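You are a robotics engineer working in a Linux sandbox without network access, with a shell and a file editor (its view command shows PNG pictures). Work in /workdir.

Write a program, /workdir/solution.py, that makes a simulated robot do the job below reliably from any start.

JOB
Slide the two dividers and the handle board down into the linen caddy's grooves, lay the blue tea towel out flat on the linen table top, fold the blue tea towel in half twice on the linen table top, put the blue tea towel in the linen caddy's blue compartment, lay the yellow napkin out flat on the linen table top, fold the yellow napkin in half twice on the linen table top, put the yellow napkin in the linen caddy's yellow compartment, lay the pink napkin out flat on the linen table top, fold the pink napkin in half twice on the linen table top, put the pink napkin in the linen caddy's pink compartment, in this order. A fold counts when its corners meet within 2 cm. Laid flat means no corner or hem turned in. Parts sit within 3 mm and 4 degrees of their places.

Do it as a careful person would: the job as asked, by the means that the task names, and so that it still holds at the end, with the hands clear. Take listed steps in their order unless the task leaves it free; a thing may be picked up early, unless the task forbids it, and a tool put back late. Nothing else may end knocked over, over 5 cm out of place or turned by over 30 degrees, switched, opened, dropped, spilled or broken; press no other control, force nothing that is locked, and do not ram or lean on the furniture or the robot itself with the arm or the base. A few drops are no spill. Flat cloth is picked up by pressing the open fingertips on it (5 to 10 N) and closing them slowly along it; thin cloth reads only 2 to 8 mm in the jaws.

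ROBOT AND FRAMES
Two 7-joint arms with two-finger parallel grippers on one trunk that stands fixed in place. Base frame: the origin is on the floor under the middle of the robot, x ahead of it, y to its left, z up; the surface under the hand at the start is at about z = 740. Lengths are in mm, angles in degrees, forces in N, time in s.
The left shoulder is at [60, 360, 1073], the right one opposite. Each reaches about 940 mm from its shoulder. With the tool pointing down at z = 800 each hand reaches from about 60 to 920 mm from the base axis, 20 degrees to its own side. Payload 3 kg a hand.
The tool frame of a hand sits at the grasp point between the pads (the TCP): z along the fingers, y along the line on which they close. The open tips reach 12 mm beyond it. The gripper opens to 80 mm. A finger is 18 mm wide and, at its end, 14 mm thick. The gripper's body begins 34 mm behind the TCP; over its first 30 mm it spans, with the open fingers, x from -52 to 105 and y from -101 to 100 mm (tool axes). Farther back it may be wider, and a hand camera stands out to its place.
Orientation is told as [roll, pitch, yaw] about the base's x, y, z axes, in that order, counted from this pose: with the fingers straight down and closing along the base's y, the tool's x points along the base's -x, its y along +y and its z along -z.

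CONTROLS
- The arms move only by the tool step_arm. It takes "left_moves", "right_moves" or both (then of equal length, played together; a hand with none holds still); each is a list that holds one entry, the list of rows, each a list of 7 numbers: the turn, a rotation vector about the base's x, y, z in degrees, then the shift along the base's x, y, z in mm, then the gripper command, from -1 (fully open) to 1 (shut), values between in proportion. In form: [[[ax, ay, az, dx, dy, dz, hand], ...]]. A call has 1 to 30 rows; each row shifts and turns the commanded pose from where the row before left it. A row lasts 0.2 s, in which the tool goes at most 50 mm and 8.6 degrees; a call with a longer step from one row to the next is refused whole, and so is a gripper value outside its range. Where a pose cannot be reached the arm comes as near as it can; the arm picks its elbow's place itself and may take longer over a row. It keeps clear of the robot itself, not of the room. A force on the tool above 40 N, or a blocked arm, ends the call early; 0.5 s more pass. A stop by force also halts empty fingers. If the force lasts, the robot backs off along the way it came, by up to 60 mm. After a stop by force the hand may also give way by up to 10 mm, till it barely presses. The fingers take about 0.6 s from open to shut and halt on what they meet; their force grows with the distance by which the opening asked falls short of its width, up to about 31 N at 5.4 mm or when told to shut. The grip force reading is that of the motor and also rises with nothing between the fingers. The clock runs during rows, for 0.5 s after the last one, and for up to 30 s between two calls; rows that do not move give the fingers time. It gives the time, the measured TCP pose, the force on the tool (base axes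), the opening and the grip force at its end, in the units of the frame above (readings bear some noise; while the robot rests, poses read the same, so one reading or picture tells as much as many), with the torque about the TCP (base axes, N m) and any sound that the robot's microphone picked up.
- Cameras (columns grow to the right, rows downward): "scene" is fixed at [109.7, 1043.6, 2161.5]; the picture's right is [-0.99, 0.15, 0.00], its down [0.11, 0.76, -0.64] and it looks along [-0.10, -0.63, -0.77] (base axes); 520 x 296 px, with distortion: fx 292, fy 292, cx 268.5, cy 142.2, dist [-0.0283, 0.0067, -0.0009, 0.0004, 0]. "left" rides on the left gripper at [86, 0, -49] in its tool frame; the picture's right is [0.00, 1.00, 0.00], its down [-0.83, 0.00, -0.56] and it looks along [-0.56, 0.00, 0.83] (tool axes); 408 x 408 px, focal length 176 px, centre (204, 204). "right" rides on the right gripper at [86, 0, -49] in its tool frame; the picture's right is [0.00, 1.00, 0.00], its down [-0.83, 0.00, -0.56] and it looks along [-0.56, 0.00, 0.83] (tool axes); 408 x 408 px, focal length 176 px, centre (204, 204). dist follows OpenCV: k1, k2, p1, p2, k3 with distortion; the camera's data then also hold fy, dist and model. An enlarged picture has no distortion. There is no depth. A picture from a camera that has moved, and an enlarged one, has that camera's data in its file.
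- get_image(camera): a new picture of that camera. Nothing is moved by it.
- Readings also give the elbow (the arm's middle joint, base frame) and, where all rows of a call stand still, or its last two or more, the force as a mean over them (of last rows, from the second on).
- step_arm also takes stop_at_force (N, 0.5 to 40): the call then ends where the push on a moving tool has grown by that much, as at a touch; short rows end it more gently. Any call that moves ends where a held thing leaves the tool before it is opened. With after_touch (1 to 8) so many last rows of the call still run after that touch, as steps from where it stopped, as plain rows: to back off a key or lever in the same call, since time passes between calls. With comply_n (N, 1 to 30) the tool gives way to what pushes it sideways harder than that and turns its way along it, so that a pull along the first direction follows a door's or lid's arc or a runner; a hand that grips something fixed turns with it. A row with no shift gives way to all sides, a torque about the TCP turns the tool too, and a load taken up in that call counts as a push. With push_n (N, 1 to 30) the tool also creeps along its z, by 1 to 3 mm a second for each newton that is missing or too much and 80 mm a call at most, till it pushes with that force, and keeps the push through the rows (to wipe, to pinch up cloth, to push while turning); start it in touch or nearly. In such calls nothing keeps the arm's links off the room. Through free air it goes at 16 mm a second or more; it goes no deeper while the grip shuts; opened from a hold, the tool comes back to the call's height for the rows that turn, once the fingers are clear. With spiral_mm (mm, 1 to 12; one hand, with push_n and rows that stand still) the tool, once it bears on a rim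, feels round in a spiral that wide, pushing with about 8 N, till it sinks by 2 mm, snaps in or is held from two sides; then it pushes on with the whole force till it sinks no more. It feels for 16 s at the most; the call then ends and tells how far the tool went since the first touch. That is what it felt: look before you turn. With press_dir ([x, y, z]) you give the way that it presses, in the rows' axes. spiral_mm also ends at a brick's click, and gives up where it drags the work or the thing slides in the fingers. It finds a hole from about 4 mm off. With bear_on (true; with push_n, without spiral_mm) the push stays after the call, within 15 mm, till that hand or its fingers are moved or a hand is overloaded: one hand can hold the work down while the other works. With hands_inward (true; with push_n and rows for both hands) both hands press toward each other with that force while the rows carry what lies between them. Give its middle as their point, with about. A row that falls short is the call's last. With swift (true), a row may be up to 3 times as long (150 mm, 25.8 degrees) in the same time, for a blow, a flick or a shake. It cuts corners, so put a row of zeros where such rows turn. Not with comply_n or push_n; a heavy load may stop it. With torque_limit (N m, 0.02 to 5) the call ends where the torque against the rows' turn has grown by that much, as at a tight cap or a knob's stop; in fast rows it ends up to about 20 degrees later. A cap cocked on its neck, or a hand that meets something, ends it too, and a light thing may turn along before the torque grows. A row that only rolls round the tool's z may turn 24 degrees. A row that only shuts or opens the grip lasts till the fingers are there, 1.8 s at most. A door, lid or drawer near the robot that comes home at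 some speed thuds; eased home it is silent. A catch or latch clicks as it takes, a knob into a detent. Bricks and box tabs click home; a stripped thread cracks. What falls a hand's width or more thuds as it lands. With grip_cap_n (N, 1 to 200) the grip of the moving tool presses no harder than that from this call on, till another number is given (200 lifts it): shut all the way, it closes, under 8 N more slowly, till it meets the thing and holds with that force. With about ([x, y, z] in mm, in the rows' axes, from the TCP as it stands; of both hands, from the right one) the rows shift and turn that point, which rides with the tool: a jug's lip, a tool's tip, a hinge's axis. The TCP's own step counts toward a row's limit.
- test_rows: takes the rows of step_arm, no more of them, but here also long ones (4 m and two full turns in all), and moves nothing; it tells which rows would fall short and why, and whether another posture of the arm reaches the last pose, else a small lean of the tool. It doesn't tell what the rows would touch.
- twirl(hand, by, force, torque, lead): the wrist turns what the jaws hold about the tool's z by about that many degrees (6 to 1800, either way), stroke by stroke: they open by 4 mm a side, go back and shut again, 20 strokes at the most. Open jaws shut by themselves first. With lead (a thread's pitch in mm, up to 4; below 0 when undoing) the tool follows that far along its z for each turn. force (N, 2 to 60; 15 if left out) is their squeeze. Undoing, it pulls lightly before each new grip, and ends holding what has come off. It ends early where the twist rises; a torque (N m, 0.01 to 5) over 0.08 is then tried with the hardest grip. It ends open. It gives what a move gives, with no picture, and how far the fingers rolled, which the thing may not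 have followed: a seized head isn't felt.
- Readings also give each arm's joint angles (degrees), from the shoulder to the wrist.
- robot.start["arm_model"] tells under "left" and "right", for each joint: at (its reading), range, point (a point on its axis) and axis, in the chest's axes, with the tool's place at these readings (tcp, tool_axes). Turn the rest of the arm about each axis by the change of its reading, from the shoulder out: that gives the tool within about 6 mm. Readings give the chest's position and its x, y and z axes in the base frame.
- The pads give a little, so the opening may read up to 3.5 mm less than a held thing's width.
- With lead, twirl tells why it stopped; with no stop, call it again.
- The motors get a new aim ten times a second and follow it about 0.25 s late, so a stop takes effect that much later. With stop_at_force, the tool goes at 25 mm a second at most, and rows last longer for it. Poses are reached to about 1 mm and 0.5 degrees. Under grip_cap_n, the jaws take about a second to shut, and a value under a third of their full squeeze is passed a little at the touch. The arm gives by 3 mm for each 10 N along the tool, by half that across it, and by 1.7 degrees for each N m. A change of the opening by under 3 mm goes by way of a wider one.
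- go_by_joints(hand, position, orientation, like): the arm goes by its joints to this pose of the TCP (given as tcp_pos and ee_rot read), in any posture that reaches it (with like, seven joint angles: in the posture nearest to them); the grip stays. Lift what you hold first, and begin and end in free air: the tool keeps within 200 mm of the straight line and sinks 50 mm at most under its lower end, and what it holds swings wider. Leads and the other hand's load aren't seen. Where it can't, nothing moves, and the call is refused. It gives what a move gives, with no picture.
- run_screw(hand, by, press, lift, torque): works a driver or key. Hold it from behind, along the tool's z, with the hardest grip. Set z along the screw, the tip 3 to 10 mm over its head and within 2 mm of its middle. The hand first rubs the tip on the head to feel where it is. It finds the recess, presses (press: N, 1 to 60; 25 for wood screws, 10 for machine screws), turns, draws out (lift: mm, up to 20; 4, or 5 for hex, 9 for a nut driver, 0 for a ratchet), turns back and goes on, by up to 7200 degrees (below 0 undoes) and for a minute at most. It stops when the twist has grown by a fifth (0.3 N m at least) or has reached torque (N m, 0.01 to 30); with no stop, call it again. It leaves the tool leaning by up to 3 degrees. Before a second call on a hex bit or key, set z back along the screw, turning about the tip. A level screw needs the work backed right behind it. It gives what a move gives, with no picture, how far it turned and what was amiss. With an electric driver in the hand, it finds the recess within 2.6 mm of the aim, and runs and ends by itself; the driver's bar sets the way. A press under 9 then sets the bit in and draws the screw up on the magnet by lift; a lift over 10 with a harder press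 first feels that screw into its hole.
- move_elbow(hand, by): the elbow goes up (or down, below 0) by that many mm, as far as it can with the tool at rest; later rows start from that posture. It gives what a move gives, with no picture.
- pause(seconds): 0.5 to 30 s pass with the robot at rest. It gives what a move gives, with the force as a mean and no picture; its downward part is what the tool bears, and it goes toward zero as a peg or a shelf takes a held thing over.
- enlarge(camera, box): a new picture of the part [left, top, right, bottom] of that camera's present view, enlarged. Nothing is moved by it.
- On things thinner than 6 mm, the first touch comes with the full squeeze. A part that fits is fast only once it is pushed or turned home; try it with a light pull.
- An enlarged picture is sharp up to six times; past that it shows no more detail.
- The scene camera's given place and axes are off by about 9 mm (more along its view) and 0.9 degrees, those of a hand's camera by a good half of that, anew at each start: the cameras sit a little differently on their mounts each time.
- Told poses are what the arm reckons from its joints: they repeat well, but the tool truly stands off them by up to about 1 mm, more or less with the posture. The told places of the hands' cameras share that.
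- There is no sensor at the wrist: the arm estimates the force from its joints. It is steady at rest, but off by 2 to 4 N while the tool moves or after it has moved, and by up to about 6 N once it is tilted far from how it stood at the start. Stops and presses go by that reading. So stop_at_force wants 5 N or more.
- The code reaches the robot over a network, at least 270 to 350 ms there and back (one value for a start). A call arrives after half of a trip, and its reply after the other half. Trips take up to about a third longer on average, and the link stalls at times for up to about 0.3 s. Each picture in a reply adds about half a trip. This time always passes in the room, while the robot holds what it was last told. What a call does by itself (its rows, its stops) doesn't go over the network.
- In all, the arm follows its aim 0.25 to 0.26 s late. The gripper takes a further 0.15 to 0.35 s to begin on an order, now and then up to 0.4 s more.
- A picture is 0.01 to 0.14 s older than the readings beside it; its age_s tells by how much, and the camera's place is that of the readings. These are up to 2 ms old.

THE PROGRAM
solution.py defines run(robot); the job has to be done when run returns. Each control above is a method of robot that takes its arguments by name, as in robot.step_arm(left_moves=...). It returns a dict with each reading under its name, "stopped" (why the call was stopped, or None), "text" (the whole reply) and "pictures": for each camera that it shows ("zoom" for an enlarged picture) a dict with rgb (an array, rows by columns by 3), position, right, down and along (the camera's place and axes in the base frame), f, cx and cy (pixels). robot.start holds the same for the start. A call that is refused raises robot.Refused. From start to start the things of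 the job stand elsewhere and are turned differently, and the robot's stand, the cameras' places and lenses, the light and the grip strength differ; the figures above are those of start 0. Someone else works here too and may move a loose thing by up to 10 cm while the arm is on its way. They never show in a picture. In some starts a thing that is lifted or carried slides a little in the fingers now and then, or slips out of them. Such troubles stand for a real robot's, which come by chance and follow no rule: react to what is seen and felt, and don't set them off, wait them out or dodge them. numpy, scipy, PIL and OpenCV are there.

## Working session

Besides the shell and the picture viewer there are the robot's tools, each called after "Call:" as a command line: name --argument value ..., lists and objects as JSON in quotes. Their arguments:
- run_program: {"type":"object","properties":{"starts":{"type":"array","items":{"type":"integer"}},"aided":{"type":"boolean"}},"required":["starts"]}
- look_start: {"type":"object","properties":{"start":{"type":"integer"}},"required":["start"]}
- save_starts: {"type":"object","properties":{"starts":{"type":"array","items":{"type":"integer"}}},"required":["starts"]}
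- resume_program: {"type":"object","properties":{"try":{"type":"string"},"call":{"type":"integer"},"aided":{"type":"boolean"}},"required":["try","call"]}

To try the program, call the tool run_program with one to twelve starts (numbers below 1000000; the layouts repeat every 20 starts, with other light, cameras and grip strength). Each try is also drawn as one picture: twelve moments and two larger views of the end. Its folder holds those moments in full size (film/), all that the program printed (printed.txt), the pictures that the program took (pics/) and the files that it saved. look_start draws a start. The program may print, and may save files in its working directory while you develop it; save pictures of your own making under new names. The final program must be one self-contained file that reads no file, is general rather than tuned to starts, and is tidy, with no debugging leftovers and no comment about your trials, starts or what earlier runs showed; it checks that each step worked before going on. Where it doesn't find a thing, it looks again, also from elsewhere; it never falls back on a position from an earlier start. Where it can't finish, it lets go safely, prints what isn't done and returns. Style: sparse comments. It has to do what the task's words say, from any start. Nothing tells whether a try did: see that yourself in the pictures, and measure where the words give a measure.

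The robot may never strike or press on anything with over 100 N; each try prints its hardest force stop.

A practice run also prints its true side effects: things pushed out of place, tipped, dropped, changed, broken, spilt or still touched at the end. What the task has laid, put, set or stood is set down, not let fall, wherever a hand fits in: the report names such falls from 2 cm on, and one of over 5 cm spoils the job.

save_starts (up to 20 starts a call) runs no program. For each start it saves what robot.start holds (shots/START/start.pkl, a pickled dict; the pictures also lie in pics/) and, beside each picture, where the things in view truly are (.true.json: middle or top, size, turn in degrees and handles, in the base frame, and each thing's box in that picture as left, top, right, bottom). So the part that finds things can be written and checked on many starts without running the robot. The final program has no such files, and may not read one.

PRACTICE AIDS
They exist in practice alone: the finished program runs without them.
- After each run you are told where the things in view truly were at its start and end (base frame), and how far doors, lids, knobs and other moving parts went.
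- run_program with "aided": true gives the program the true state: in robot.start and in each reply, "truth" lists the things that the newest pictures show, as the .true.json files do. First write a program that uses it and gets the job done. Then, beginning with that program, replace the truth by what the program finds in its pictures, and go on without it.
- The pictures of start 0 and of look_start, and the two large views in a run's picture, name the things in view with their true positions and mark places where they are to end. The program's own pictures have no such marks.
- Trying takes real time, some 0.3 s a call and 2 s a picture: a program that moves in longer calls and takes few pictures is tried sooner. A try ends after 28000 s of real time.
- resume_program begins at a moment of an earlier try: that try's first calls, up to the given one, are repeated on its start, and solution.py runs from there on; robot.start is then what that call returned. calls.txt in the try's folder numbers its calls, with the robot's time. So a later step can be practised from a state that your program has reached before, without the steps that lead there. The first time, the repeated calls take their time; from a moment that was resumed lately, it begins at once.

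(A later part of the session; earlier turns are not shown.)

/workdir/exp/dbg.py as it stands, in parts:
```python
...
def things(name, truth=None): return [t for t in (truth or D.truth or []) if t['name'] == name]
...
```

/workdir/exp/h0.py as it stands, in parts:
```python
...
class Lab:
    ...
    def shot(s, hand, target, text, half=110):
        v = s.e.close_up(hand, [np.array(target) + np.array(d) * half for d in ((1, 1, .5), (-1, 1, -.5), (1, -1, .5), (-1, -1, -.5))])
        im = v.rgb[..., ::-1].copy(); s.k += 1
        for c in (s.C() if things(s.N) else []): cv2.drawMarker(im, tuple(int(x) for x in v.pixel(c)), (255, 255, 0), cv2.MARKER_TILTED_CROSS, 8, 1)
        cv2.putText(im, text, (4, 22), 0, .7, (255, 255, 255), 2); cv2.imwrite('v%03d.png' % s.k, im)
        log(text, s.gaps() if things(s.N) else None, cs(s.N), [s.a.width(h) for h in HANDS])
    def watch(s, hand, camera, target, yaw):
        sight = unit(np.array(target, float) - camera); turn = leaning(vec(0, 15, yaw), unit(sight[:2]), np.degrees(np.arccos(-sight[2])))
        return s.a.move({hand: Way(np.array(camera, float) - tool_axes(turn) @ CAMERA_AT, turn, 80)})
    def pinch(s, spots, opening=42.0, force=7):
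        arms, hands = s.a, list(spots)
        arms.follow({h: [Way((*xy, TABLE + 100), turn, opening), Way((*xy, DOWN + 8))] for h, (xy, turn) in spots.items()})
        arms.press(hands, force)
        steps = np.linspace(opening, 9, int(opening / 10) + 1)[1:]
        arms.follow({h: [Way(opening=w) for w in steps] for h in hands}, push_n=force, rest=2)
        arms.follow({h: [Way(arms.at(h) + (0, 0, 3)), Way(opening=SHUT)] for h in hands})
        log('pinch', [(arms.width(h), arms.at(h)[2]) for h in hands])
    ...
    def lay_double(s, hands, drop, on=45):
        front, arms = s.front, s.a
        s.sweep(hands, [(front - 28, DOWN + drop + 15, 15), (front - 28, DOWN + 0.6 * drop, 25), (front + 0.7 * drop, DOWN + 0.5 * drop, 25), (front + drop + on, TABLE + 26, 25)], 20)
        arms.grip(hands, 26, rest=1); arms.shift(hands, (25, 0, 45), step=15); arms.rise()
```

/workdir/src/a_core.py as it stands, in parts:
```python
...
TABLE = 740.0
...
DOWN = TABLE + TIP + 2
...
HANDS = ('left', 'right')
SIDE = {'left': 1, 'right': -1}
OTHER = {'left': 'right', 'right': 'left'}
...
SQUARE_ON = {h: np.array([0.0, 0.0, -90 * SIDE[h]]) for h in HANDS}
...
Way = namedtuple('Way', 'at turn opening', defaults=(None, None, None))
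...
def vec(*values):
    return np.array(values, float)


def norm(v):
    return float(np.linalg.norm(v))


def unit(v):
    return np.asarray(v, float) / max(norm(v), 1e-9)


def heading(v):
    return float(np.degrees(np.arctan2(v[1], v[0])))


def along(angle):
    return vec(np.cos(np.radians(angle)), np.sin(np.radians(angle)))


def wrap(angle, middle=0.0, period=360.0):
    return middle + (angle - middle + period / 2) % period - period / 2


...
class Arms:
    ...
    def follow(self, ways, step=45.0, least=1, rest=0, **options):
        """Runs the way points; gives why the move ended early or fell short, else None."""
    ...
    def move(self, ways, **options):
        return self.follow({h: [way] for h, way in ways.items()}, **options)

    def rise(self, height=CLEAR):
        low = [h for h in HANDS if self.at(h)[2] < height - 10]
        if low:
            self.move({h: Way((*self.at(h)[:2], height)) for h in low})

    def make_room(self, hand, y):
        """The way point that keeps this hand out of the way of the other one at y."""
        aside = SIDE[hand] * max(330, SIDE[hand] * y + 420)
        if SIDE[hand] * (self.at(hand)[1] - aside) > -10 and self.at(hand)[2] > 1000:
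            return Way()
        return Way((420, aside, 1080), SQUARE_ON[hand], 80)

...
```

```bash
cd /workdir; cat src/c1_caddy.py; cat exp/dbg.py; cat exp/h0.py exp/h1.py; cat tools/b.sh tools/build.sh tools/v.py
```

```text
FLOOR = TABLE + 8
RIM = TABLE + 48
CADDY = vec(262, 125)
PATCH = vec(50, 85)
MOUNT_DOUBT = vec(4, 4, 8, 0.6, 0.6, 0.6)
# Each compartment's place along the caddy, and its patch's tint against the caddy's green.
COMPARTMENTS = {'yellow': (-166.0, vec(0.24, -0.44)), 'blue': (0.0, vec(-0.17, 0.39)), 'pink': (166.0, vec(0.44, 0.19))}
SQUARE = np.array([(-1, -1), (1, -1), (1, 1), (-1, 1)], float)


def placed(pose, points):
    """Points given in the frame (x, y, heading), in the base frame."""
    points = np.asarray(points, float)
    return pose[:2] + points[..., :1] * along(pose[2]) + points[..., 1:2] * along(pose[2] + 90)


def raised(points, z):
    points = np.asarray(points, float)[..., :2]
    return np.concatenate([points, np.full(points.shape[:-1] + (1,), z)], -1)


def strung(*points):
    """Points every few mm along the line through these."""
    return np.concatenate([np.linspace(a, b, int(norm(np.subtract(a, b)) / 4) + 2) for a, b in zip(points, points[1:])])


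def touches(points, way, opening, margin=4.0):
    """True if the hand would touch the table or one of these points on its way in to this way point."""
    axes = tool_axes(way.turn)
    x, y, z = ((points - way.at) @ axes).T
    body = (x > -52 - margin) & (x < 105 + margin) & (np.abs(y) < 101 + margin) & (z < margin - 34)
    fingers = (np.abs(x) < 9 + margin) & (np.abs(y) < opening / 2 + 18 + margin - 0.3 * z) & (z < TIP + margin / 2)
    lowest = min((way.at + axes @ (a, b, -34))[2] for a in (-52, 105) for b in (-101, 101))
    return bool((body | fingers).any() or lowest < TABLE + margin)


def spot_caddy(view):
    """The caddy's rough pose from its three patches, or None."""
    plan = Plan(view, (100, -800), (1200, 400), FLOOR, 4)
    tint = np.where(plan.seen[..., None], cv2.blur(chroma(plan.rgb), (7, 7)), np.nan)
    best, pose = 0.45, None
    for angle in range(-30, 31, 4):
        def seen_at(*point):
            return np.roll(tint, -np.rint(placed(vec(0, 0, angle), point) / 4).astype(int), (0, 1))

        shares = []
        for place, contrast in COMPARTMENTS.values():
            for x, y in SQUARE:
                step = seen_at(place + 24 * x, 55 * y) - seen_at(place + 70 * x, 55 * y)
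                shares.append(np.clip(1 - np.linalg.norm(step - contrast, axis=-1) / norm(contrast), 0, 1))
        score = cv2.blur(np.nan_to_num(shares).mean(0), (3, 13))
        if score.max() > best:
            best, pose = score.max(), vec(*plan.xy[np.unravel_index(score.argmax(), score.shape)], angle)
    return pose


def patch_levels(view):
    tint = chroma(view.rgb, 0.7)
    return {colour: tint @ contrast / (contrast @ contrast) for colour, (_, contrast) in COMPARTMENTS.items()}


def patches(view, levels, pose):
    """The scene of the coloured patches in one view."""
    return [(view, raised(placed(pose, SQUARE * PATCH + (COMPARTMENTS[colour][0], 0)), FLOOR), level)
            for colour, level in levels.items()]


class Table:
    """Where the caddy stands and which part of the table top is free to work on."""

    def __init__(self, arms, eyes):
        self.arms, self.eyes = arms, eyes
        self.caddy = self.find_caddy()
        views = self.calibrate()
        self.front = self.front_edge(views['right'][::2])
        self.back = self.front + 325
        for hand in HANDS:
            plan = Plan(views[hand][0], (self.front + 10, self.right + 15), (self.back, self.right + 300), TABLE, 2)
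            eyes.wood[hand] = commonest(chroma(plan.rgb)[plan.seen])

    @property
    def right(self):
        return placed(self.caddy, SQUARE * CADDY)[:, 1].max()

    def fixtures(self):
        """Points along the top edges of the caddy and of the leaflet behind the work place."""
        rim = strung(*raised(placed(self.caddy, SQUARE[[0, 1, 2, 3, 0]] * CADDY), RIM))
        handle = strung(*raised(placed(self.caddy, [(CADDY[0] - 8, -100), (CADDY[0] - 8, 100)]), RIM + 30))
        leaflet = [strung((self.front + 495, self.right + 90, z), (self.front + 495, self.right + 560, z))
                   for z in np.arange(TABLE, TABLE + 280, 20)]
        return np.concatenate([rim, handle, *leaflet])

    def find_caddy(self):
        pose = spot_caddy(View(self.arms.robot.start['pictures']['right']))
        for camera in ((420, -380, 1180), (600, -300, 1180), (350, -150, 1180)):
            if pose is None:
                self.eyes.go('right', camera, vec(0, 15, 0))
                pose = spot_caddy(self.eyes.whole('right'))
        if pose is None:
            raise Failed('the caddy is not to be seen')
        return pose

    def calibrate(self):
        """Measures the caddy's pose and both cameras' mounts from several sides; gives the views."""
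        x, y, _ = self.caddy
        stations = {'right': [((x - 200, y + 50, 1050), (0, 18, 0)), ((x - 80, y - 70, 990), (0, 14, 90)),
                              ((x, y - 20, 1040), (0, 10, 160))],
                    'left': [((x - 240, max(y + 210, -170), 1080), (0, 0, -55)),
                             ((x - 80, max(y + 250, -110), 1100), (0, 0, -115))]}
        views = {hand: [] for hand in HANDS}
        for hand, poses in stations.items():
            for camera, turn in poses:
                self.eyes.go(hand, camera, vec(*turn))
                views[hand].append(self.eyes.whole(hand))
        levels = {view: patch_levels(view) for hand in HANDS for view in views[hand]}

        def scene(values):
            items = []
            for hand, mount in zip(HANDS, values[3:].reshape(2, 6)):
                for view in views[hand]:
                    view.correct(mount)
                    items += patches(view, levels[view], values[:3])
            return items

        found, agreeing = fit_outlines(np.r_[self.caddy, np.zeros(12)], np.r_[30, 30, 10, MOUNT_DOUBT, MOUNT_DOUBT],
                                       scene, (24, 12, 5, 3))
        if agreeing < 400:
            raise Failed('the caddy could not be measured')
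        self.caddy = found[:3]
        self.eyes.mount = dict(zip(HANDS, found[3:].reshape(2, 6)))
        return views

    def front_edge(self, views):
        """The table's near edge: where it cuts off the dark stand of the robot in every view."""
        end = placed(self.caddy, SQUARE * CADDY)[:, 0].min()
        steps = []
        for view in views:
            plan = Plan(view, (end - 150, self.caddy[1] - 100), (end - 4, self.caddy[1] + 280), TABLE)
            light = plan.rgb[..., 0] / (plan.rgb[-10:, :, 0].mean() + 1)
            both = plan.seen[6:] & plan.seen[:-6]
            steps.append(((light[6:] - light[:-6]) * both).mean(1))
        return plan.low[0] + 3 + int(np.argmax(np.min(steps, 0)))

    def measure_caddy(self, hand):
        """Updates the caddy's pose from where the hand stands; true if the patches were seen."""
        view = self.eyes.whole(hand)
        levels, mount = patch_levels(view), self.eyes.mount[hand]

        def scene(values):
            view.correct(mount + np.r_[view.told[1][2] * values[3], 0, 0, 0])
            return patches(view, levels, values[:3])

        found, agreeing = fit_outlines(np.r_[self.caddy, 0], (20, 20, 5, 1), scene, (16, 6, 2.5))
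        if agreeing > 55:
            self.caddy = found[:3]
        return agreeing > 55

    def refind_caddy(self):
        self.eyes.go('right', self.caddy * (1, 1, 0) + (-130, -60, 1120), vec(0, 15, 90))
        pose = spot_caddy(self.eyes.whole('right'))
        if pose is not None:
            self.caddy = pose
        if not self.measure_caddy('right'):
            raise Failed('the caddy is not to be seen')


import time, pickle
np.set_printoptions(precision=1, suppress=True, linewidth=200)
T0 = time.time()
class D: n = 0; truth = None; t = 0; tag = 'pic'; now = {}
def log(*a):
    with open('log.txt', 'a') as f: print('[%4.0f %4.0f]' % (time.time() - T0, D.t), *a, file=f)
def things(name, truth=None): return [t for t in (truth or D.truth or []) if t['name'] == name]
def cs(name):
    t = things(name)
    if not t: return None
    C = np.array(t[0]['own_corners'])
    return f"{C.astype(int).tolist()} o={t[0]['lies_open']} top={t[0]['top_z']:.0f}".replace(', ', ',')
def sides(name):
    t = things(name)
    if not t: return None
    C = np.array(t[0]['own_corners']); return np.linalg.norm(C - np.roll(C, -1, 0), axis=1).astype(int).tolist()
class Spy:
    def __init__(s, robot):
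        s.robot = robot; s.start = robot.start; s.Refused = robot.Refused; D.truth = robot.start.get('truth'); D.now = dict(robot.start)
    def __getattr__(s, name):
        def call(**k):
            r = getattr(s.robot, name)(**k)
            if r.get('truth'): D.truth = r['truth']
            if 'time_s' in r and 'left_tcp_pos' in r: D.t = r['time_s']; D.now.update(r)
            if name != 'test_rows':
                if r.get('stopped') and 'stop_at_force' not in k: log('STOP', r['stopped'][:150])
                for l in r['text'].split('\n'):
                    if 'out of reach' in l: log('REACH', l[:5], l[l.find('('):][:130], D.now[l.split()[0] + '_tcp_pos'])
            for cam, p in (r.get('pictures') or {}).items():
                D.n += 1; n = 'p%03d_%s' % (D.n, D.tag)
                pickle.dump({**p, 'truth': r.get('truth'), 'hand': k.get('camera'), 'state': {a: v for a, v in D.now.items() if a not in ('pictures', 'text', 'truth', 'arm_model')}}, open(n + '.pkl', 'wb'))
            return r
        return call
def draw(plan, sh, name=None, marks=(), text=''):
    im = np.clip(plan.rgb * 1.2, 0, 255).astype(np.uint8)[..., ::-1].copy()
    P = lambda p: tuple(int(round(v)) for v in (np.array(p[:2]) - plan.low)[::-1])
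    if sh is not None:
        for c in sh.corners:
            if c.quality > .15:
                cv2.circle(im, P(c.at), 3, (0, 0, 255), -1); cv2.putText(im, '%d' % min(9, c.quality * 10), P(c.at - c.inward * 16), 0, .6, (255, 255, 255), 2)
    for t in things(name):
        for c in t['own_corners']: cv2.drawMarker(im, P(c), (255, 255, 0), cv2.MARKER_TILTED_CROSS, 12, 2)
    for m in marks: cv2.circle(im, P(m), 11, (0, 255, 0), 2)
    cv2.putText(im, text, (4, 22), 0, .7, (255, 255, 255), 2)
    cv2.imwrite('v%03d.png' % D.n, im)
LAY = [[809.0, -18.0], [721.0, -40.0], [761.0, -163.0], [770.0, -61.0], [771.0, -183.0], [824.0, -4.0], [770.0, -195.0], [811.0, -50.0], [787.0, -100.0], [671.0, 31.0], [865.0, -122.0], [824.0, -167.0], [809.0, -129.0], [785.0, 75.0], [813.0, -46.0], [720.0, -61.0], [817.0, -20.0], [832.0, -146.0], [768.0, 90.0], [771.0, -191.0]]
def layout(robot):
    c = things('caddy handle board', robot.start['truth'])[0]['centre'][:2]
    return int(np.argmin(np.linalg.norm(np.array(LAY) - c, axis=1)))
NAMES = ['blue tea towel', 'yellow napkin', 'pink napkin']
def hook(cls, name, after=None, before=None):
    f = getattr(cls, name)
    def g(self, *a, **k):
        if before: before(self, *a)
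        r = f(self, *a, **k)
        if after:
            o = after(self, r, *a)
            if o is not None: return o
        return r
    setattr(cls, name, g)
def tag(t):
    def f(*a): D.tag = t
    return f
def boards(): return [(t['centre'], t['yaw'], t['tilt']) for t in D.truth or [] if 'board' in t['name'] or 'div' in t['name']]
BACK = vec(-1, 0)
class Lab:
    def __init__(s, robot, name, tx, ty):
        s.robot = robot = Spy(robot); s.a = Arms(robot); s.e = Eyes(robot, s.a); s.N = name; s.front = tx - 345; s.cad = vec(tx - 48, ty - 384); s.k = 0
    def C(s): return np.array(things(s.N)[0]['own_corners'])
    def gaps(s):
        C = s.C(); return np.round([norm(C[i] - C[j]) for i, j in ((0, 1), (1, 2), (2, 3), (3, 0), (0, 2), (1, 3))]).astype(int).tolist()
    def shot(s, hand, target, text, half=110):
        v = s.e.close_up(hand, [np.array(target) + np.array(d) * half for d in ((1, 1, .5), (-1, 1, -.5), (1, -1, .5), (-1, -1, -.5))])
        im = v.rgb[..., ::-1].copy(); s.k += 1
        for c in (s.C() if things(s.N) else []): cv2.drawMarker(im, tuple(int(x) for x in v.pixel(c)), (255, 255, 0), cv2.MARKER_TILTED_CROSS, 8, 1)
        cv2.putText(im, text, (4, 22), 0, .7, (255, 255, 255), 2); cv2.imwrite('v%03d.png' % s.k, im)
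        log(text, s.gaps() if things(s.N) else None, cs(s.N), [s.a.width(h) for h in HANDS])
    def watch(s, hand, camera, target, yaw):
        sight = unit(np.array(target, float) - camera); turn = leaning(vec(0, 15, yaw), unit(sight[:2]), np.degrees(np.arccos(-sight[2])))
        return s.a.move({hand: Way(np.array(camera, float) - tool_axes(turn) @ CAMERA_AT, turn, 80)})
    def pinch(s, spots, opening=42.0, force=7):
        arms, hands = s.a, list(spots)
        arms.follow({h: [Way((*xy, TABLE + 100), turn, opening), Way((*xy, DOWN + 8))] for h, (xy, turn) in spots.items()})
        arms.press(hands, force)
        steps = np.linspace(opening, 9, int(opening / 10) + 1)[1:]
        arms.follow({h: [Way(opening=w) for w in steps] for h in hands}, push_n=force, rest=2)
        arms.follow({h: [Way(arms.at(h) + (0, 0, 3)), Way(opening=SHUT)] for h in hands})
        log('pinch', [(arms.width(h), arms.at(h)[2]) for h in hands])
    def sweep(s, hands, track, step):
        return s.a.follow({h: [Way((x, s.a.at(h)[1], z), leaning(SQUARE_ON[h], BACK, lean)) for x, z, lean in track] for h in hands}, step=step)
    def lay_double(s, hands, drop, on=45):
        front, arms = s.front, s.a
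        s.sweep(hands, [(front - 28, DOWN + drop + 15, 15), (front - 28, DOWN + 0.6 * drop, 25), (front + 0.7 * drop, DOWN + 0.5 * drop, 25), (front + drop + on, TABLE + 26, 25)], 20)
        arms.grip(hands, 26, rest=1); arms.shift(hands, (25, 0, 45), step=15); arms.rise()
def run(robot):
    s = Lab(robot, 'pink napkin', 674, -11); a = s.a; a.rise()
    a.move({'right': Way((450, -330, 1000), vec(0, 0, 0), 80), 'left': Way((420, 330, 1000), SQUARE_ON['left'], 80)})
    s.robot.get_image(camera='scene'); C = s.C(); log(cs(s.N), things(s.N)[0]); m = vec(*things(s.N)[0]['centre'])
    s.watch('left', m + (-40, 250, 190), m, -90); s.shot('left', m, 'start', 140)
#!/bin/sh
cd /workdir; cat src/*.py exp/dbg.py "$@" > solution.py; python3 -m py_compile solution.py
#!/bin/sh
# build.sh [experiment file]: the sources, plus the debug hooks and an experiment if given
cd /workdir
if [ -n "$1" ]; then cat src/*.py exp/dbg.py "$1" > solution.py; else cat src/*.py > solution.py; fi
python3 -m py_compile solution.py
import sys,glob,cv2,numpy as np
# v.py size cols [dirs]: montage of v*.png of the newest run (or the given ones)
W=int(sys.argv[1]); n=int(sys.argv[2]); ds=sys.argv[3:] or [sorted(glob.glob('runs/*'))[-1]]
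ims=[cv2.resize(cv2.imread(f),(W,W),interpolation=cv2.INTER_AREA) for d in ds for f in sorted(glob.glob(d+'/v*.png'))]
ims+=[np.zeros((W,W,3),np.uint8)]*(-len(ims)%n)
cv2.imwrite('view/a.png',np.vstack([np.hstack(ims[i:i+n]) for i in range(0,len(ims),n)]))
for d in ds: print(''.join(l[6:220].rstrip()+'\n' for l in open(d+'/log.txt')))
```

```bash
cd /workdir; cat exp/old_d.py; cat exp/f2.py
```

```text
Cloth = namedtuple('Cloth', 'name colour long short')
CLOTHS = (Cloth('blue tea towel', 'blue', 380.0, 262.0),
          Cloth('yellow napkin', 'yellow', 251.0, 251.0),
          Cloth('pink napkin', 'pink', 251.0, 251.0))
Grasp = namedtuple('Grasp', 'score points closing whole')
SQUARE_ON = {h: vec(0, 0, -90 * SIDE[h]) for h in HANDS}
BACK = vec(-1, 0)


class Linen:
    """Handles one cloth."""

    def __init__(self, cloth, arms, eyes, table):
        self.cloth, self.arms, self.eyes, self.table = cloth, arms, eyes, table
        self.diagonal = np.hypot(cloth.long, cloth.short)
        room = cloth.long / 2 + 15
        self.lane = float(np.clip(0, table.right + room, max(table.right + room, table.left - room)))
        self.place = vec((table.front + table.back) / 2, self.lane)
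        self.plan = None
        self.missed = []

    def glance(self, middle, half=(200, 255)):
        middle = vec(max(middle[0], self.table.front - 12 + half[0]), middle[1])
        hand = 'left' if middle[1] > 0 else 'right'
        other = OTHER[hand]
        self.rise()
        height = TABLE + np.clip(1.85 * max(half), 300, 470)
        view = self.eyes.pose_for((min(middle[0], 720), middle[1] + 20 * SIDE[hand], height), SQUARE_ON[hand] + (0, 12, 0))
        aside = SIDE[other] * max(330, SIDE[other] * middle[1] + 400)
        self.arms.move({hand: view._replace(opening=80), other: Way((420, aside, 1080), SQUARE_ON[other], 80)})
        self.plan = self.eyes.plan(hand, middle - half, middle + half)
        mask = cloth_mask(self.plan, self.cloth.colour, self.eyes.wood[hand])
        outline = self.plan.outline(mask & self.table.is_top(self.plan.xy))
        if outline is None or cv2.contourArea(outline.astype(np.float32)) < 3000:
            return None, False
        cut = (np.abs(outline - middle) > vec(*half) - 4).any()
        return Shape(outline), cut

    def look(self, half=(200, 255)):
        """The cloth's outline, looking elsewhere when it is not where it was left."""
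        for middle in (self.place, *self.table.lookouts):
            shape, cut = self.glance(middle, half)
            half = (200, 255)
            for _ in range(2):
                if shape is not None and cut:
                    shape, cut = self.glance((shape.points.min(0) + shape.points.max(0)) / 2, (250, 255))
            if shape is not None:
                self.place = shape.middle
                return shape
        raise Failed(f'the {self.cloth.name} is not to be seen')

    def rise(self):
        low = [h for h in HANDS if self.arms.at(h)[2] < TABLE + 110]
        if low:
            self.arms.move({h: Way((*self.arms.at(h)[:2], TABLE + 120)) for h in low})

    def let_go(self, hands=HANDS):
        self.arms.grip(hands, 50, rest=1)
        self.rise()

    def approach(self, spots, opening):
        return {h: [Way((*xy, TABLE + 120), turn, opening), Way((*xy, DOWN + 6))] for h, (xy, turn) in spots.items()}

    def pinch(self, spots, opening=42.0):
        """Presses the open fingers on the cloth and draws them together; true if all hands hold."""
        arms, hands = self.arms, list(spots)
        if arms.follow(self.approach(spots, opening)):
            return False
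        arms.press(hands, 7)
        steps = np.linspace(opening, 9, int(opening / 10) + 1)[1:]
        arms.follow({h: [Way(opening=w) for w in steps] for h in hands}, push_n=7, rest=2)
        arms.follow({h: [Way(arms.at(h) + (0, 0, 3)), Way(opening=SHUT)] for h in hands})
        self.missed += [spots[h][0] for h in hands if arms.width(h) < 0.8]
        return self.holds(hands)

    def holds(self, hands=HANDS):
        return all(self.arms.width(h) > 0.8 for h in hands)

    def tighten(self, most):
        arms = self.arms
        spare = (most - (arms.at('left') - arms.at('right'))[1]) / 2
        if arms.move({h: Way(arms.at(h) + (0, SIDE[h] * spare, 0)) for h in HANDS}, step=12, stop_at_force=6):
            arms.move({h: Way(arms.at(h) - (0, SIDE[h] * 3, 0)) for h in HANDS})

    def sweep(self, hands, track, step):
        """Moves the hands through (x, z, lean) points, each keeping its y."""
        return self.arms.follow({h: [Way((x, self.arms.at(h)[1], z), leaning(SQUARE_ON[h], BACK, lean))
                                     for x, z, lean in track] for h in hands}, step=step)

    def misses_near(self, point):
        return sum(norm(point - m) < 35 for m in self.missed[-6:])

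    def grain(self, start, end, inward):
        """1 where the stripes run along this edge, -1 where they run across it."""
        grey = cv2.GaussianBlur(self.plan.rgb[..., 0], (0, 0), 1.2)
        points = np.linspace(start, end, 40)[3:-3, None] + inward * np.arange(12, 40, 2)[:, None]
        i, j = np.clip((points - self.plan.low).astype(int), 0, np.array(grey.shape) - 1).reshape(-1, 2).T
        slope = np.stack(np.gradient(grey), -1)[i, j]
        over, on = ((slope @ inward) ** 2).sum(), ((slope @ across(inward)) ** 2).sum()
        return (over - on) / (over + on + 1e-6)

    def grasps(self, shape, tail):
        """Pairs of points on one straight edge, the first of them a corner; best first."""
        cloth, found = self.cloth, []
        last = (shape.points @ tail).max() if tail is not None else 0
        for corner in shape.corners:
            weight = 0.15 + corner.quality
            if tail is not None:
                weight *= np.exp((corner.at @ tail - last) / 120)
            for sense, index in zip((1, -1), corner.ends):
                end = shape.points[index]
                partner = min((c for c in shape.corners if c is not corner), key=lambda c: norm(c.at - end), default=None)
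                paired = partner is not None and norm(partner.at - end) < 30 and partner.quality > 0.15
                end = partner.at if paired else end
                length, way = norm(end - corner.at), unit(end - corner.at)
                inward = across(way) * sense
                whole = paired and abs(length - cloth.long) < 22
                score = weight * (0.3 + min(length, cloth.long) / cloth.long + whole)
                if cloth.long > cloth.short:
                    score *= 0.25 + 0.75 * max(0, self.grain(corner.at, end, inward))
                for back_off in (0, 50, 100):
                    reach = min(length, cloth.long) - back_off - (20 if paired else 30)
                    points = [corner.at + way * 20 + inward * 27, corner.at + way * reach + inward * 27]
                    misses = [self.misses_near(p) for p in points]
                    points = [p + (inward + way * s) * 7 * m for p, s, m in zip(points, (1, -1), misses)]
                    if reach > 115 and all(self.table.is_clear(p) and shape.depth(p) > 10 for p in points):
                        found.append(Grasp(score * 0.6 ** sum(misses) * (1 - back_off / 250), points, heading(inward),
                                           whole and not back_off))
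                        break
        return sorted(found, key=lambda g: -g.score)

    def spots_for(self, points, closing, opening):
        """Gives each point to a hand so that both can get there and square up afterwards."""
        points = sorted(points, key=lambda p: -p[1])
        gap = norm(points[0] - points[1])
        for order in (points, points[::-1]):
            line = heading(order[0] - order[1])
            if abs(wrap(line - 90)) > 110:
                continue
            yaw = wrap(closing, wrap(line - 90), 180)
            spots = {h: (p, SQUARE_ON[h] + (0, 0, yaw)) for h, p in zip(HANDS, order)}
            ways = self.approach(spots, opening)
            for hand, way in self.hoist(spots, gap, self.table.front + 120, TABLE + 300).items():
                ways[hand] += way
            if self.arms.can(ways):
                return spots
        return None

    def hoist(self, spots, gap, x, z):
        """Way points that lift two pinched points and turn the line between them along y."""
        middle = (spots['left'][0] + spots['right'][0]) / 2
        yaw = spots['left'][1][2] + 90
        ways = {h: [Way((*spots[h][0], TABLE + 90))] for h in HANDS}
        for part in (1 / 3, 2 / 3, 1):
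            centre = middle + (vec(x, self.lane) - middle) * part
            for h in HANDS:
                xy = centre + along(90 + yaw * (1 - part)) * SIDE[h] * gap / 2
                height = TABLE + 90 + (z - TABLE - 90) * min(1, 1.5 * part)
                ways[h].append(Way((*xy, height), SQUARE_ON[h] + (0, 0, yaw * (1 - part))))
        return ways

    def trail(self, shape):
        """Lifts the cloth by one corner and draws it out along the lane; gives the way its tail points."""
        options = []
        for corner in shape.corners:
            misses = self.misses_near(corner.at + corner.inward * 36)
            point = corner.at + corner.inward * (36 + 12 * misses)
            if shape.depth(point) > 8:
                options.append(((0.15 + corner.quality) * 0.4 ** misses, point, heading(corner.inward), 50))
        options.sort(key=lambda o: -o[0])
        options += [(0, shape.middle + BACK * back, 90, 75) for back in (0, 30, 60)]
        for _, point, closing, opening in options:
            for hand in sorted(HANDS, key=lambda h: -SIDE[h] * point[1]):
                turn = closing_along(hand, closing)
                spot = {hand: (point, turn)}
                if self.table.is_clear(point) and self.arms.can(self.approach(spot, opening)):
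                    return self.draw_out(spot, opening)
        raise Failed(f'the {self.cloth.name} is out of reach')

    def draw_out(self, spot, opening):
        (hand,), arms = spot, self.arms
        side, other = SIDE[hand], OTHER[hand]
        x, top = self.table.front + 150, TABLE + self.diagonal
        first, last = (self.lane + side * k * self.diagonal for k in (-0.42, 0.5))
        arms.move({other: Way((380, -side * max(480, 420 - side * first), 1080), SQUARE_ON[other])})
        if self.pinch(spot, opening):
            arms.follow({hand: [Way(arms.at(hand) + (0, 0, 160)), Way((x, first + side * 120, top + 20), SQUARE_ON[hand]),
                                Way((x, first, top)), Way((x, first + side * 90, top - 70)),
                                Way((x, last, TABLE + 50))]}, step=40)
            self.place = vec(x, self.lane)
        self.let_go([hand])
        return vec(0, -side)

    def spread(self, spots):
        """Stretches the held edge and draws the cloth over the table's front edge onto the table."""
        table, top = self.table, TABLE + 10 + 0.85 * self.diagonal
        gap = max(95, norm(spots['left'][0] - spots['right'][0]) - 15)
        self.arms.follow(self.hoist(spots, gap, table.front + 90, top))
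        if self.holds():
            self.tighten(self.diagonal)
        self.sweep(HANDS, [(table.front - 30, top, 20), (table.front - 30, TABLE + 0.6 * self.cloth.short, 25),
                           (table.front + 110, TABLE + 90, 25), (table.back - 25, TABLE + 35, 0)], 38)
        self.let_go()

    def smooth(self, spots):
        """Lays the cloth down towards the robot, lets the held hem hang out, and draws it back."""
        arms, table, drop = self.arms, self.table, self.cloth.short - 27
        gap = norm(spots['left'][0] - spots['right'][0]) - 8
        x = table.back - 20
        arms.follow(self.hoist(spots, gap, x, DOWN + 15 + drop), step=35, rest=2)
        if self.holds():
            self.tighten(gap + 35)
        self.sweep(HANDS, [(x - 15, DOWN + drop, 0), (x - 80, DOWN + drop - 32, 0),
                           (table.front + 30, TABLE + 55, 10), (table.front - 18, TABLE + 38, 15)], 24)
        arms.grip(HANDS, 50, rest=3)
        x = table.front + drop - 110
        y = {h: self.lane + SIDE[h] * (self.cloth.long / 2 - 40) for h in HANDS}
        arms.shift(HANDS, (0, 0, 60))
        arms.follow(self.approach({h: ((x, y[h]), SQUARE_ON[h]) for h in HANDS}, 20))
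        arms.press(HANDS, 5)
        arms.shift(HANDS, (115, 0, 0), step=15, push_n=5)
        self.rise()

    def frame(self, shape):
        """The four corners of the rectangle that the outline follows, anticlockwise from the near right."""
        box = cv2.boxPoints(cv2.minAreaRect(shape.contour)).astype(float)
        box = box[np.argsort([wrap(heading(p - box.mean(0)), 0) for p in box])]
        lines = []
        for a, b in zip(box, np.roll(box, -1, 0)):
            way = unit(b - a)
            on, off = (shape.points - a) @ way, (shape.points - a) @ across(way)
            near = shape.points[(on > 12) & (on < norm(b - a) - 12) & (np.abs(off) < 30)]
            if len(near) < 20:
                return box
            line = cv2.fitLine(near.astype(np.float32), cv2.DIST_HUBER, 0, 0.01, 0.01).ravel()
            lines.append((line[2:], line[:2]))
        corners = []
        for (p, u), (q, v) in zip(np.roll(lines, 1, 0), lines):
            corners.append(p + u * np.linalg.lstsq(np.array([u, -v]).T, q - p, rcond=None)[0][0])
        return np.array(corners, float)

    def is_flat(self, shape):
        corners, cloth = self.frame(shape), self.cloth
        sides = np.linalg.norm(corners - np.roll(corners, -1, 0), axis=1)
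        wanted = vec(cloth.short, cloth.long, cloth.short, cloth.long)
        gaps = [-shape.depth(p) for p in corners]
        return np.abs(sides - wanted).max() < 10 and max(gaps) < 9 and shape.area > 0.96 * cloth.long * cloth.short

    def lay_flat(self):
        tail, best, stale = None, 0.0, 0
        for _ in range(22):
            shape = self.look()
            if self.is_flat(shape):
                return shape
            stale = 0 if shape.area > 1.08 * best else stale + 1
            best = max(best, shape.area)
            spots = None
            if stale < 4 and self.table.in_lane(shape.middle):
                for grasp in self.grasps(shape, tail)[:5]:
                    spots = self.spots_for(grasp.points, grasp.closing, 42)
                    if spots:
                        break
            if not spots:
                tail, best, stale = self.trail(shape), 0.0, 0
            elif not self.pinch(spots):
                self.let_go()
            else:
                (self.smooth if grasp.whole else self.spread)(spots)
                tail, self.place = -BACK if grasp.whole else BACK, vec(self.table.front + 170, self.lane)
        raise Failed(f'the {self.cloth.name} would not lie flat')

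    def lay_double(self, hands, drop):
        """Draws cloth that hangs from its fold over the table's front edge and lays it down."""
        front, arms = self.table.front, self.arms
        self.sweep(hands, [(front - 28, DOWN + drop + 15, 15), (front - 28, DOWN + 0.6 * drop, 25),
                           (front + 0.7 * drop, DOWN + 0.5 * drop, 25), (front + drop + 45, TABLE + 26, 25)], 20)
        arms.grip(hands, 26, rest=1)
        arms.shift(hands, (25, 0, 45), step=15)
        self.rise()
class TruthTable:
    def __init__(s):
        s.cad = vec(*things("linen caddy's blue compartment")[0]['top']); s.tx, s.ty = s.cad[0] + 48, s.cad[1] + 384
        s.front, s.back, s.right, s.left = s.tx - 345, s.tx - 20, s.ty - 259, s.ty + 170
        s.lookouts = [vec(s.tx - 150, s.ty + 330), vec(s.tx - 150, s.ty - 30)]
    def is_top(s, xy): return (xy[..., 0] > s.front - 6) & (xy[..., 1] > s.right) & ((xy[..., 0] < s.tx + 135) | (xy[..., 1] > s.ty + 300))
    def is_clear(s, p): return p[0] > s.front + 12 and p[1] > s.right + 22 and p[0] < s.tx + (-60 if p[1] < s.ty + 130 else 30)
    def in_lane(s, p): return p[1] < s.left + 20
def hook(cls, name, after):
    f = getattr(cls, name)
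    def g(self, *a, **k):
        r = f(self, *a, **k); after(self, r, *a); return r
    setattr(cls, name, g)
def C4(name): return np.array(things(name)[0]['own_corners'])
def op(name): t = things(name); return t[0]['lies_open'] if t else 0
def on_look(s, sh, *a):
    s.shape = sh; draw(s.plan, sh, s.cloth.name, [], f'{D.k} {D.tag} {op(s.cloth.name)}')
def on_pinch(s, ok, spots, *a):
    if hasattr(s, 'shape'): draw(s.plan, s.shape, None, [p for p, _ in spots.values()], f"{D.k} {D.tag} {'' if ok else 'MISS'}")
    if not ok or D.tag != 'lay': log('pinch', ok, [(s.arms.width(h), s.arms.now[h + '_finger_force']) for h in spots])
hook(Linen, 'look', on_look); hook(Linen, 'pinch', on_pinch)
for n in ('spread', 'smooth', 'draw_out'): hook(Linen, n, lambda s, r, *a, n=n: log(n, op(s.cloth.name)))
def gaps(name):
    C = C4(name); return np.round([norm(C[i] - C[j]) for i, j in ((0, 1), (1, 2), (2, 3), (3, 0), (0, 2), (1, 3))]).astype(int).tolist()
def run(robot):
    robot = Spy(robot); D.k = k = layout(robot); a = Arms(robot); eyes = Eyes(robot, a); T = TruthTable()
    for h in HANDS:
        plan = Plan(View(robot.start['pictures'][h]), (T.front + 10, T.right + 10), (T.back, T.ty + 500), TABLE)
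        eyes.wood[h] = commonest(chroma(plan.rgb)[plan.seen])
    which = k % 3; var = (k // 3) % 2; s = Linen(CLOTHS[which], a, eyes, T); N = s.cloth.name; log('layout', k, N, 'var', var); D.tag = 'lay'
    s.place = vec(*things(N)[0]['centre'][:2])
    if which:
        c = vec(*things(NAMES[0])[0]['centre']); to = T.cad[:2] + ((166, 0) if which == 1 and T.tx < 720 else (0, 0))
        a.follow({'right': [Way((*c[:2], 850), vec(0, 0, 0), 80), Way((*c[:2], 760))], 'left': [Way((400, 450, 1080), vec(0, 0, -90)), Way()]}); a.grip(['right'], SHUT)
        a.follow({'right': [Way((*c[:2], 1050)), Way((*to, 1050)), Way((*to, 830))]}); a.grip(['right'], 80); a.move({'right': Way((450, -480, 1050), vec(0, 0, 90))})
    try: sh = s.lay_flat()
    except Failed as e: return log(e)
    F = s.frame(sh); C = C4(N); C = C[np.argsort([wrap(heading(p[:2] - C.mean(0)[:2])) for p in C])]
    log('FLAT', op(N), sides(N), C[:, 2], 'seen', np.round(np.linalg.norm(F - np.roll(F, -1, 0), axis=1)), 'err', (F - C[:, :2]).mean(0))
    C = C[:, :2]; D.tag = 'f1'; m = [(C[0] + C[1]) / 2, (C[2] + C[3]) / 2]; e = unit(m[1] - m[0]); drop = s.cloth.short / 2
    spots = s.spots_for([m[0] + e * 30, m[1] - e * 30], heading(e) - 90, 40)
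    if not spots or not s.pinch(spots, 40): return log('no fold 1')
    gap = norm(m[1] - m[0]) - 60
    a.follow(s.hoist(spots, gap, T.front + 60, DOWN + drop + 25), step=25, rest=1); log('hang', cs(N))
    s.lay_double(HANDS, drop); s.place = vec(T.front + 110, s.lane); sh = s.look(); log('FOLD1', gaps(N), cs(N))
    C = C4(N)[:, :2]; F = s.frame(sh); D.tag = 'f2'
    C = C[np.argsort(C[:, 1])]; mid = C.mean(0); e = unit(C[2:].mean(0) - C[:2].mean(0)); n = -across(e); width = norm(F[1] - F[0]); drop = s.cloth.long / 2
    if var == 0:
        h = 'right' if s.lane < 0 else 'left'; p = mid + n * width * .5; H = [h]; turn = vec(0, 0, heading(n))
        if not s.pinch({h: (p, turn)}, 76): return log('no fold 2')
        a.follow({h: [Way((*p, DOWN + drop + 25)), Way((T.front + 60, s.lane, DOWN + drop + 25), SQUARE_ON[h])]}, step=25, rest=1)
    else:
        H = HANDS; spots = s.spots_for([mid + n * 16, mid + n * (16 + 94)], heading(e), 64)
        if not spots or not s.pinch(spots, 64): return log('no fold 2', spots)
        a.follow(s.hoist(spots, 94, T.front + 60, DOWN + drop + 25), step=25, rest=1)
    log('hang', cs(N), [a.width(h) for h in H])
    s.lay_double(H, drop); s.place = vec(T.front + 130, s.lane); sh = s.look((160, 160)); log('FOLD2', gaps(N), cs(N))
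    F = s.frame(sh); D.tag = 'put'; e = unit(F[2] - F[1]); n = -across(e); p = (F[1] + F[2]) / 2 - n * 17; h = 'right'
    a.move({'left': Way((400, 480, 1080), SQUARE_ON['left'])})
    if not s.pinch({h: (p, vec(0, 0, 90 + heading(n)))}, 56): return log('no lift')
    c = T.cad[:2] + ((0, 0), (-166, 0), (166, 0))[which]; yaw = 180 if which == 1 else 0; R = vec(0, 0, yaw); g = 1 if which == 1 else -1
    top = 800 + drop + 25; end = drop / 2 - 12
    a.follow({h: [Way((*(p + BACK * drop * .5), DOWN + drop * .7)), Way((*(p + BACK * drop * .7), top)), Way((c[0], c[1] - g * 125, top), R)]}, step=25, rest=1); log('hang', gaps(N), a.width(h))
    a.follow({h: [Way((c[0], c[1] - g * 100, 762 + drop)), Way((c[0], c[1] - g * 45, 745 + drop * .8), leaning(R, (0, -g), 15)), Way((c[0], c[1] + g * end, 783), leaning(R, (0, -g), 20))]}, step=15)
    a.grip([h], 26, rest=1); a.shift([h], (0, g * 15, 50), step=15); a.move({h: eyes.pose_for((min(c[0], 760), c[1], 1100), vec(0, 12, 90))._replace(opening=80)})
    plan = eyes.plan(h, c - 150, c + 150, 750); draw(plan, None, N, [], f'{k} END'); log('END', gaps(N), (C4(N) - (*c, 0)).astype(int).tolist(), op(N))
```

```bash
cd /workdir; ls runs/021_start28 runs/021_start28/*/ | head -40; cat runs/021_start28/log.txt; tail -5 runs/021_start28/calls.txt; sed -n 45,56p runs/008_start28/calls.txt | cut -c1-200; sed -n 48,66p runs/010_start28/calls.txt | cut -c1-200
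```

```text
runs/021_start28:
calls.txt
film
film.png
log.txt
p001_pic.pkl
p002_pic.pkl
pics
printed.txt
solution.py
v001.png

runs/021_start28/film/:
00_0s.png
01_13s.png
02_29s.png
03_45s.png
04_61s.png
05_73s.png
06_90s.png
07_103s.png
08_116s.png
09_133s.png
10_152s.png
11_163s.png

runs/021_start28/pics/:
084_zoom.json
084_zoom.png
086_scene.json
086_scene.png
088_zoom.json
088_zoom.png
[ 270  160] [[541,106,741],[503,90,741],[499,-163,741],[539,-119,741]] o=0.51 top=757 {'name': 'pink napkin', 'centre': [567.0, -30.0, 743.0], 'corners': [[499.0, -163.0, 741.0], [625.0, -160.0, 752.0], [642.0, 83.0, 742.0], [503.0, 90.0, 741.0]], 'top_z': 757.0, 'own_corners': [[541.0, 106.0, 741.0], [503.0, 90.0, 741.0], [499.0, -163.0, 741.0], [539.0, -119.0, 741.0]], 'lies_open': 0.51}
[ 273  162] start [41, 253, 59, 225, 272, 212] [[541,106,741],[503,90,741],[499,-163,741],[539,-119,741]] o=0.51 top=757 [80.0, 80.0]
63 156.9 s enlarge
64 159.6 s step_arm
65 160.1 s get_image
66 162.5 s step_arm
67 162.9 s enlarge
45 113.8 s step_arm
46 116.5 s step_arm
47 117.7 s step_arm
48 118.2 s enlarge
49 122.0 s step_arm
50 125.5 s step_arm
51 125.9 s enlarge
48 118.2 s enlarge
49 122.0 s step_arm
50 125.5 s step_arm
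51 125.9 s enlarge
52 131.1 s step_arm
53 132.8 s step_arm
54 138.7 s step_arm
55 139.1 s get_image
56 143.0 s step_arm
57 148.0 s step_arm
58 148.4 s get_image
59 150.1 s step_arm
60 151.8 s step_arm
61 154.6 s step_arm
62 156.5 s step_arm
63 156.9 s enlarge
64 161.2 s step_arm
65 163.2 s step_arm
66 164.7 s step_arm
```

```bash
cd /workdir
cat >> exp/h0.py <<'E'
    def hoist(s, spots, gap, x, z, lane):
        middle = (spots['left'][0] + spots['right'][0]) / 2
        yaw = spots['left'][1][2] + 90
        ways = {h: [Way((*spots[h][0], TABLE + 90))] for h in HANDS}
        for part in (1 / 3, 2 / 3, 1):
            centre = middle + (vec(x, lane) - middle) * part
            for h in HANDS:
                xy = centre + along(90 + yaw * (1 - part)) * SIDE[h] * gap / 2
                height = TABLE + 90 + (z - TABLE - 90) * min(1, 1.5 * part)
                ways[h].append(Way((*xy, height), SQUARE_ON[h] + (0, 0, yaw * (1 - part))))
        return ways
    def top(s, text, hand='left', half=150, at=None):
        m = vec(*things(s.N)[0]['centre']) if at is None else vec(*at)
        s.a.rise(); s.a.move({OTHER[hand]: s.a.make_room(OTHER[hand], m[1])})
        s.watch(hand, m + (-20, 60 * SIDE[hand], 270), m, -90 * SIDE[hand]); s.shot(hand, m, text, half)
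E
cat > exp/h2.py <<'E'
def run(robot):
    s = Lab(robot, 'pink napkin', 674, -11); a = s.a; a.rise()
    s.robot.get_image(camera='scene'); s.top('start', half=170)
    C = s.C(); C = C[np.argsort([wrap(heading(p[:2] - C.mean(0)[:2])) for p in C])][:, :2]
    m = [(C[0] + C[1]) / 2, (C[2] + C[3]) / 2]; e = unit(m[1] - m[0]); drop = 125
    yaw = heading(e) - 90
    spots = {'right': (m[0] + e * 30, SQUARE_ON['right'] + (0, 0, yaw)), 'left': (m[1] - e * 30, SQUARE_ON['left'] + (0, 0, yaw))}
    s.pinch(spots, 40)
    a.follow(s.hoist(spots, norm(m[1] - m[0]) - 60, s.front + 60, DOWN + drop + 25, 0), step=25, rest=1)
    s.lay_double(HANDS, drop)
    s.top('fold1', at=(s.front + 110, 0, 742))
    m = vec(*things(s.N)[0]['centre']); s.watch('left', m + (-20, 260, 110), m, -90); s.shot('left', m + (0, 80, 0), 'side', 70)
    a.rise(1000)
E
tools/b.sh exp/h0.py exp/h2.py
```

```text
(no output)
```

Call:
resume_program --try "008_start28" --call 51 --aided true

```text
start 28: the program ran to its end; ended at 177 s after 20 calls; force stops 2, the hardest at 58 N; side effects: none; picture: runs/022_start28/film.png
truly, at the start (base frame, mm): caddy handle board middle [787.0, -100.0, 780.0], turned -89.0 degrees; white divider middle [711.0, -101.0, 765.0], turned -89.0 degrees; white divider middle [749.0, -100.0, 765.0], turned -89.0 degrees; blue tea towel middle [550.0, 7.0, 756.0], its own corners [[515.0, 61.0, 741.0], [432.0, -31.0, 741.0], [628.0, -35.0, 741.0], [572.0, 133.0, 741.0]], 41% lying open; linen table top top [674.0, -11.0, 740.0], turned -90.0 degrees; linen caddy's blue compartment top [626.0, -395.0, 748.0], turned -90.0 degrees; yellow napkin middle [453.0, 332.0, 758.0], its own corners [[382.0, 415.0, 743.0], [359.0, 297.0,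 741.0], [455.0, 259.0, 744.0], [570.0, 369.0, 745.0]], 34% lying open; linen caddy's yellow compartment top [460.0, -395.0, 748.0], turned -90.0 degrees; pink napkin middle [717.0, 392.0, 757.0], its own corners [[744.0, 501.0, 749.0], [724.0, 430.0, 741.0], [716.0, 244.0, 741.0], [649.0, 431.0, 741.0]], 36% lying open; linen caddy's pink compartment top [792.0, -395.0, 748.0], turned -90.0 degrees
truly, at the end (base frame, mm): caddy handle board middle [807.0, -100.0, 780.0], turned -89.0 degrees; white divider middle [726.0, -101.0, 765.0], turned -89.0 degrees; white divider middle [764.0, -100.0, 765.0], turned -89.0 degrees; blue tea towel middle [621.0, -403.0, 783.0], its own corners [[569.0, -427.0, 751.0], [556.0, -412.0, 749.0], [598.0, -419.0, 749.0], [670.0, -391.0, 749.0]], 15% lying open; linen table top top [674.0, -11.0, 740.0], turned -90.0 degrees; yellow napkin middle [453.0, 332.0, 758.0], its own corners [[382.0, 415.0, 743.0], [359.0, 297.0, 741.0], [455.0, 259.0, 744.0], [570.0, 369.0, 745.0]], 34% lying open; linen caddy's yellow compartment top [460.0, -395.0, 748.0], turned -90.0 degrees; pink napkin middle [444.0, 6.0, 742.0], its own corners [[391.0, 136.0, 741.0], [388.0, 122.0, 741.0], [388.0, -127.0, 744.0], [387.0, -118.0, 742.0]], 50% lying open; linen caddy's pink compartment top [792.0, -395.0, 748.0], turned -90.0 degrees; linen caddy middle [626.0, -395.0, 779.0], turned -90.0 degrees
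```

```bash
cd /workdir; python3 tools/v.py 408 3; tail -4 runs/022_start28/calls.txt
```

```text
 134] start [231, 253, 253, 245, 350, 345] [[656,92,741],[425,90,741],[417,-163,744],[670,-152,754]] o=0.95 top=755 [79.7, 80.0]
 153] pinch [(2.1, np.float64(754.1)), (1.9, np.float64(754.0))]
 172] fold1 [14, 249, 9, 254, 263, 240] [[391,136,741],[388,122,741],[388,-127,744],[387,-118,742]] o=0.5 top=755 [79.5, 80.0]
 175] side [14, 249, 9, 254, 263, 240] [[391,136,741],[388,122,741],[388,-127,744],[387,-118,742]] o=0.5 top=755 [79.5, 80.0]

68 171.9 s enlarge
69 174.7 s step_arm
70 175.0 s enlarge
71 176.7 s step_arm
```

View /workdir/view/a.png

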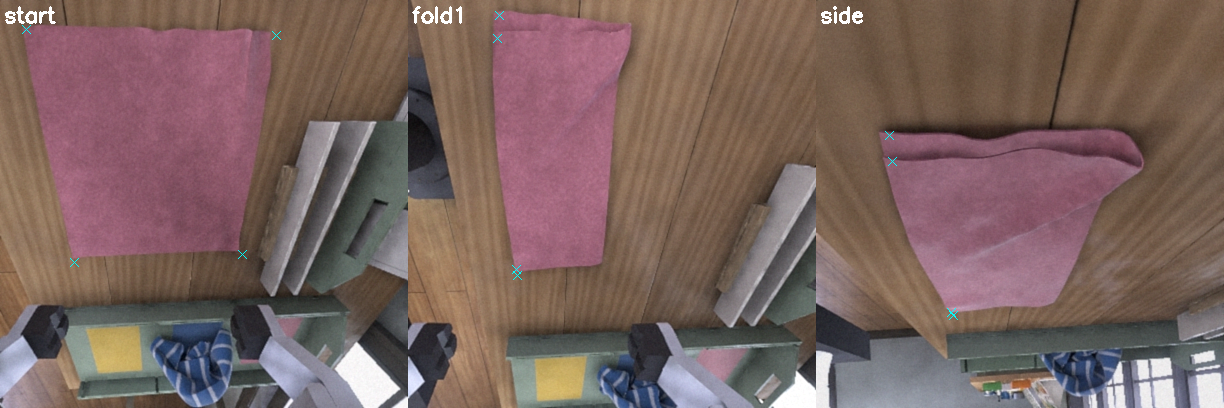

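```bash
cd /workdir
cat > exp/h3.py <<'E'
def run(robot):
    s = Lab(robot, 'pink napkin', 674, -11); a = s.a
    W = 76; drop = 125
    spots = {'left': (vec(492, 3), vec(0, 0, -180)), 'right': (vec(402, 3), vec(0, 0, 0))}
    a.move({h: Way((*(xy + (0, SIDE[h] * 30) + vec(SIDE[h] * 20, 0)), 900), t, W) for h, (xy, t) in spots.items()})
    s.pinch(spots, W)
    s.shot('right', (440, 3, 760), 'pinched', 70)
    a.follow(s.hoist(spots, 90, s.front + 60, DOWN + drop + 25, 0), step=25, rest=1)
    s.shot('right', (s.front + 60, 0, 830), 'hang', 90)
    s.lay_double(HANDS, drop)
    s.top('fold2', at=(s.front + 110, 0, 742), half=100)
    m = vec(*things(s.N)[0]['centre']); s.watch('left', m + (-20, 220, 110), m, -90); s.shot('left', m + (0, 30, 0), 'side', 70)
    a.rise(1000)
E
tools/b.sh exp/h0.py exp/h3.py
```

```text
(no output)
```

Call:
resume_program --try "022_start28" --call 71 --aided true

```text
start 28: the program ran to its end; ended at 215 s after 20 calls; force stops 0; side effects: none; picture: runs/023_start28/film.png
truly, at the start (base frame, mm): caddy handle board middle [787.0, -100.0, 780.0], turned -89.0 degrees; white divider middle [711.0, -101.0, 765.0], turned -89.0 degrees; white divider middle [749.0, -100.0, 765.0], turned -89.0 degrees; blue tea towel middle [550.0, 7.0, 756.0], its own corners [[515.0, 61.0, 741.0], [432.0, -31.0, 741.0], [628.0, -35.0, 741.0], [572.0, 133.0, 741.0]], 41% lying open; linen table top top [674.0, -11.0, 740.0], turned -90.0 degrees; linen caddy's blue compartment top [626.0, -395.0, 748.0], turned -90.0 degrees; yellow napkin middle [453.0, 332.0, 758.0], its own corners [[382.0, 415.0, 743.0], [359.0, 297.0, 741.0], [455.0, 259.0, 744.0], [570.0, 369.0, 745.0]], 34% lying open; linen caddy's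 yellow compartment top [460.0, -395.0, 748.0], turned -90.0 degrees; pink napkin middle [717.0, 392.0, 757.0], its own corners [[744.0, 501.0, 749.0], [724.0, 430.0, 741.0], [716.0, 244.0, 741.0], [649.0, 431.0, 741.0]], 36% lying open; linen caddy's pink compartment top [792.0, -395.0, 748.0], turned -90.0 degrees
truly, at the end (base frame, mm): caddy handle board middle [807.0, -100.0, 780.0], turned -89.0 degrees; white divider middle [726.0, -101.0, 765.0], turned -89.0 degrees; white divider middle [764.0, -100.0, 765.0], turned -89.0 degrees; blue tea towel middle [621.0, -403.0, 783.0], its own corners [[569.0, -427.0, 751.0], [556.0, -412.0, 749.0], [598.0, -419.0, 749.0], [670.0, -391.0, 749.0]], 15% lying open; linen table top top [674.0, -11.0, 740.0], turned -90.0 degrees; linen caddy's blue compartment top [626.0, -395.0, 748.0], turned -90.0 degrees; yellow napkin middle [453.0, 332.0, 758.0], its own corners [[382.0, 415.0, 743.0], [359.0, 297.0, 741.0], [455.0, 259.0, 744.0], [570.0, 369.0, 745.0]], 34% lying open; linen caddy's yellow compartment top [460.0, -395.0, 748.0], turned -90.0 degrees; pink napkin middle [444.0, 6.0, 742.0], its own corners [[391.0, 136.0, 741.0], [388.0, 122.0, 741.0], [388.0, -127.0, 744.0], [387.0, -118.0, 742.0]], 50% lying open; linen caddy's pink compartment top [792.0, -395.0, 748.0], turned -90.0 degrees; linen caddy middle [626.0, -395.0, 779.0], turned -90.0 degrees
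```

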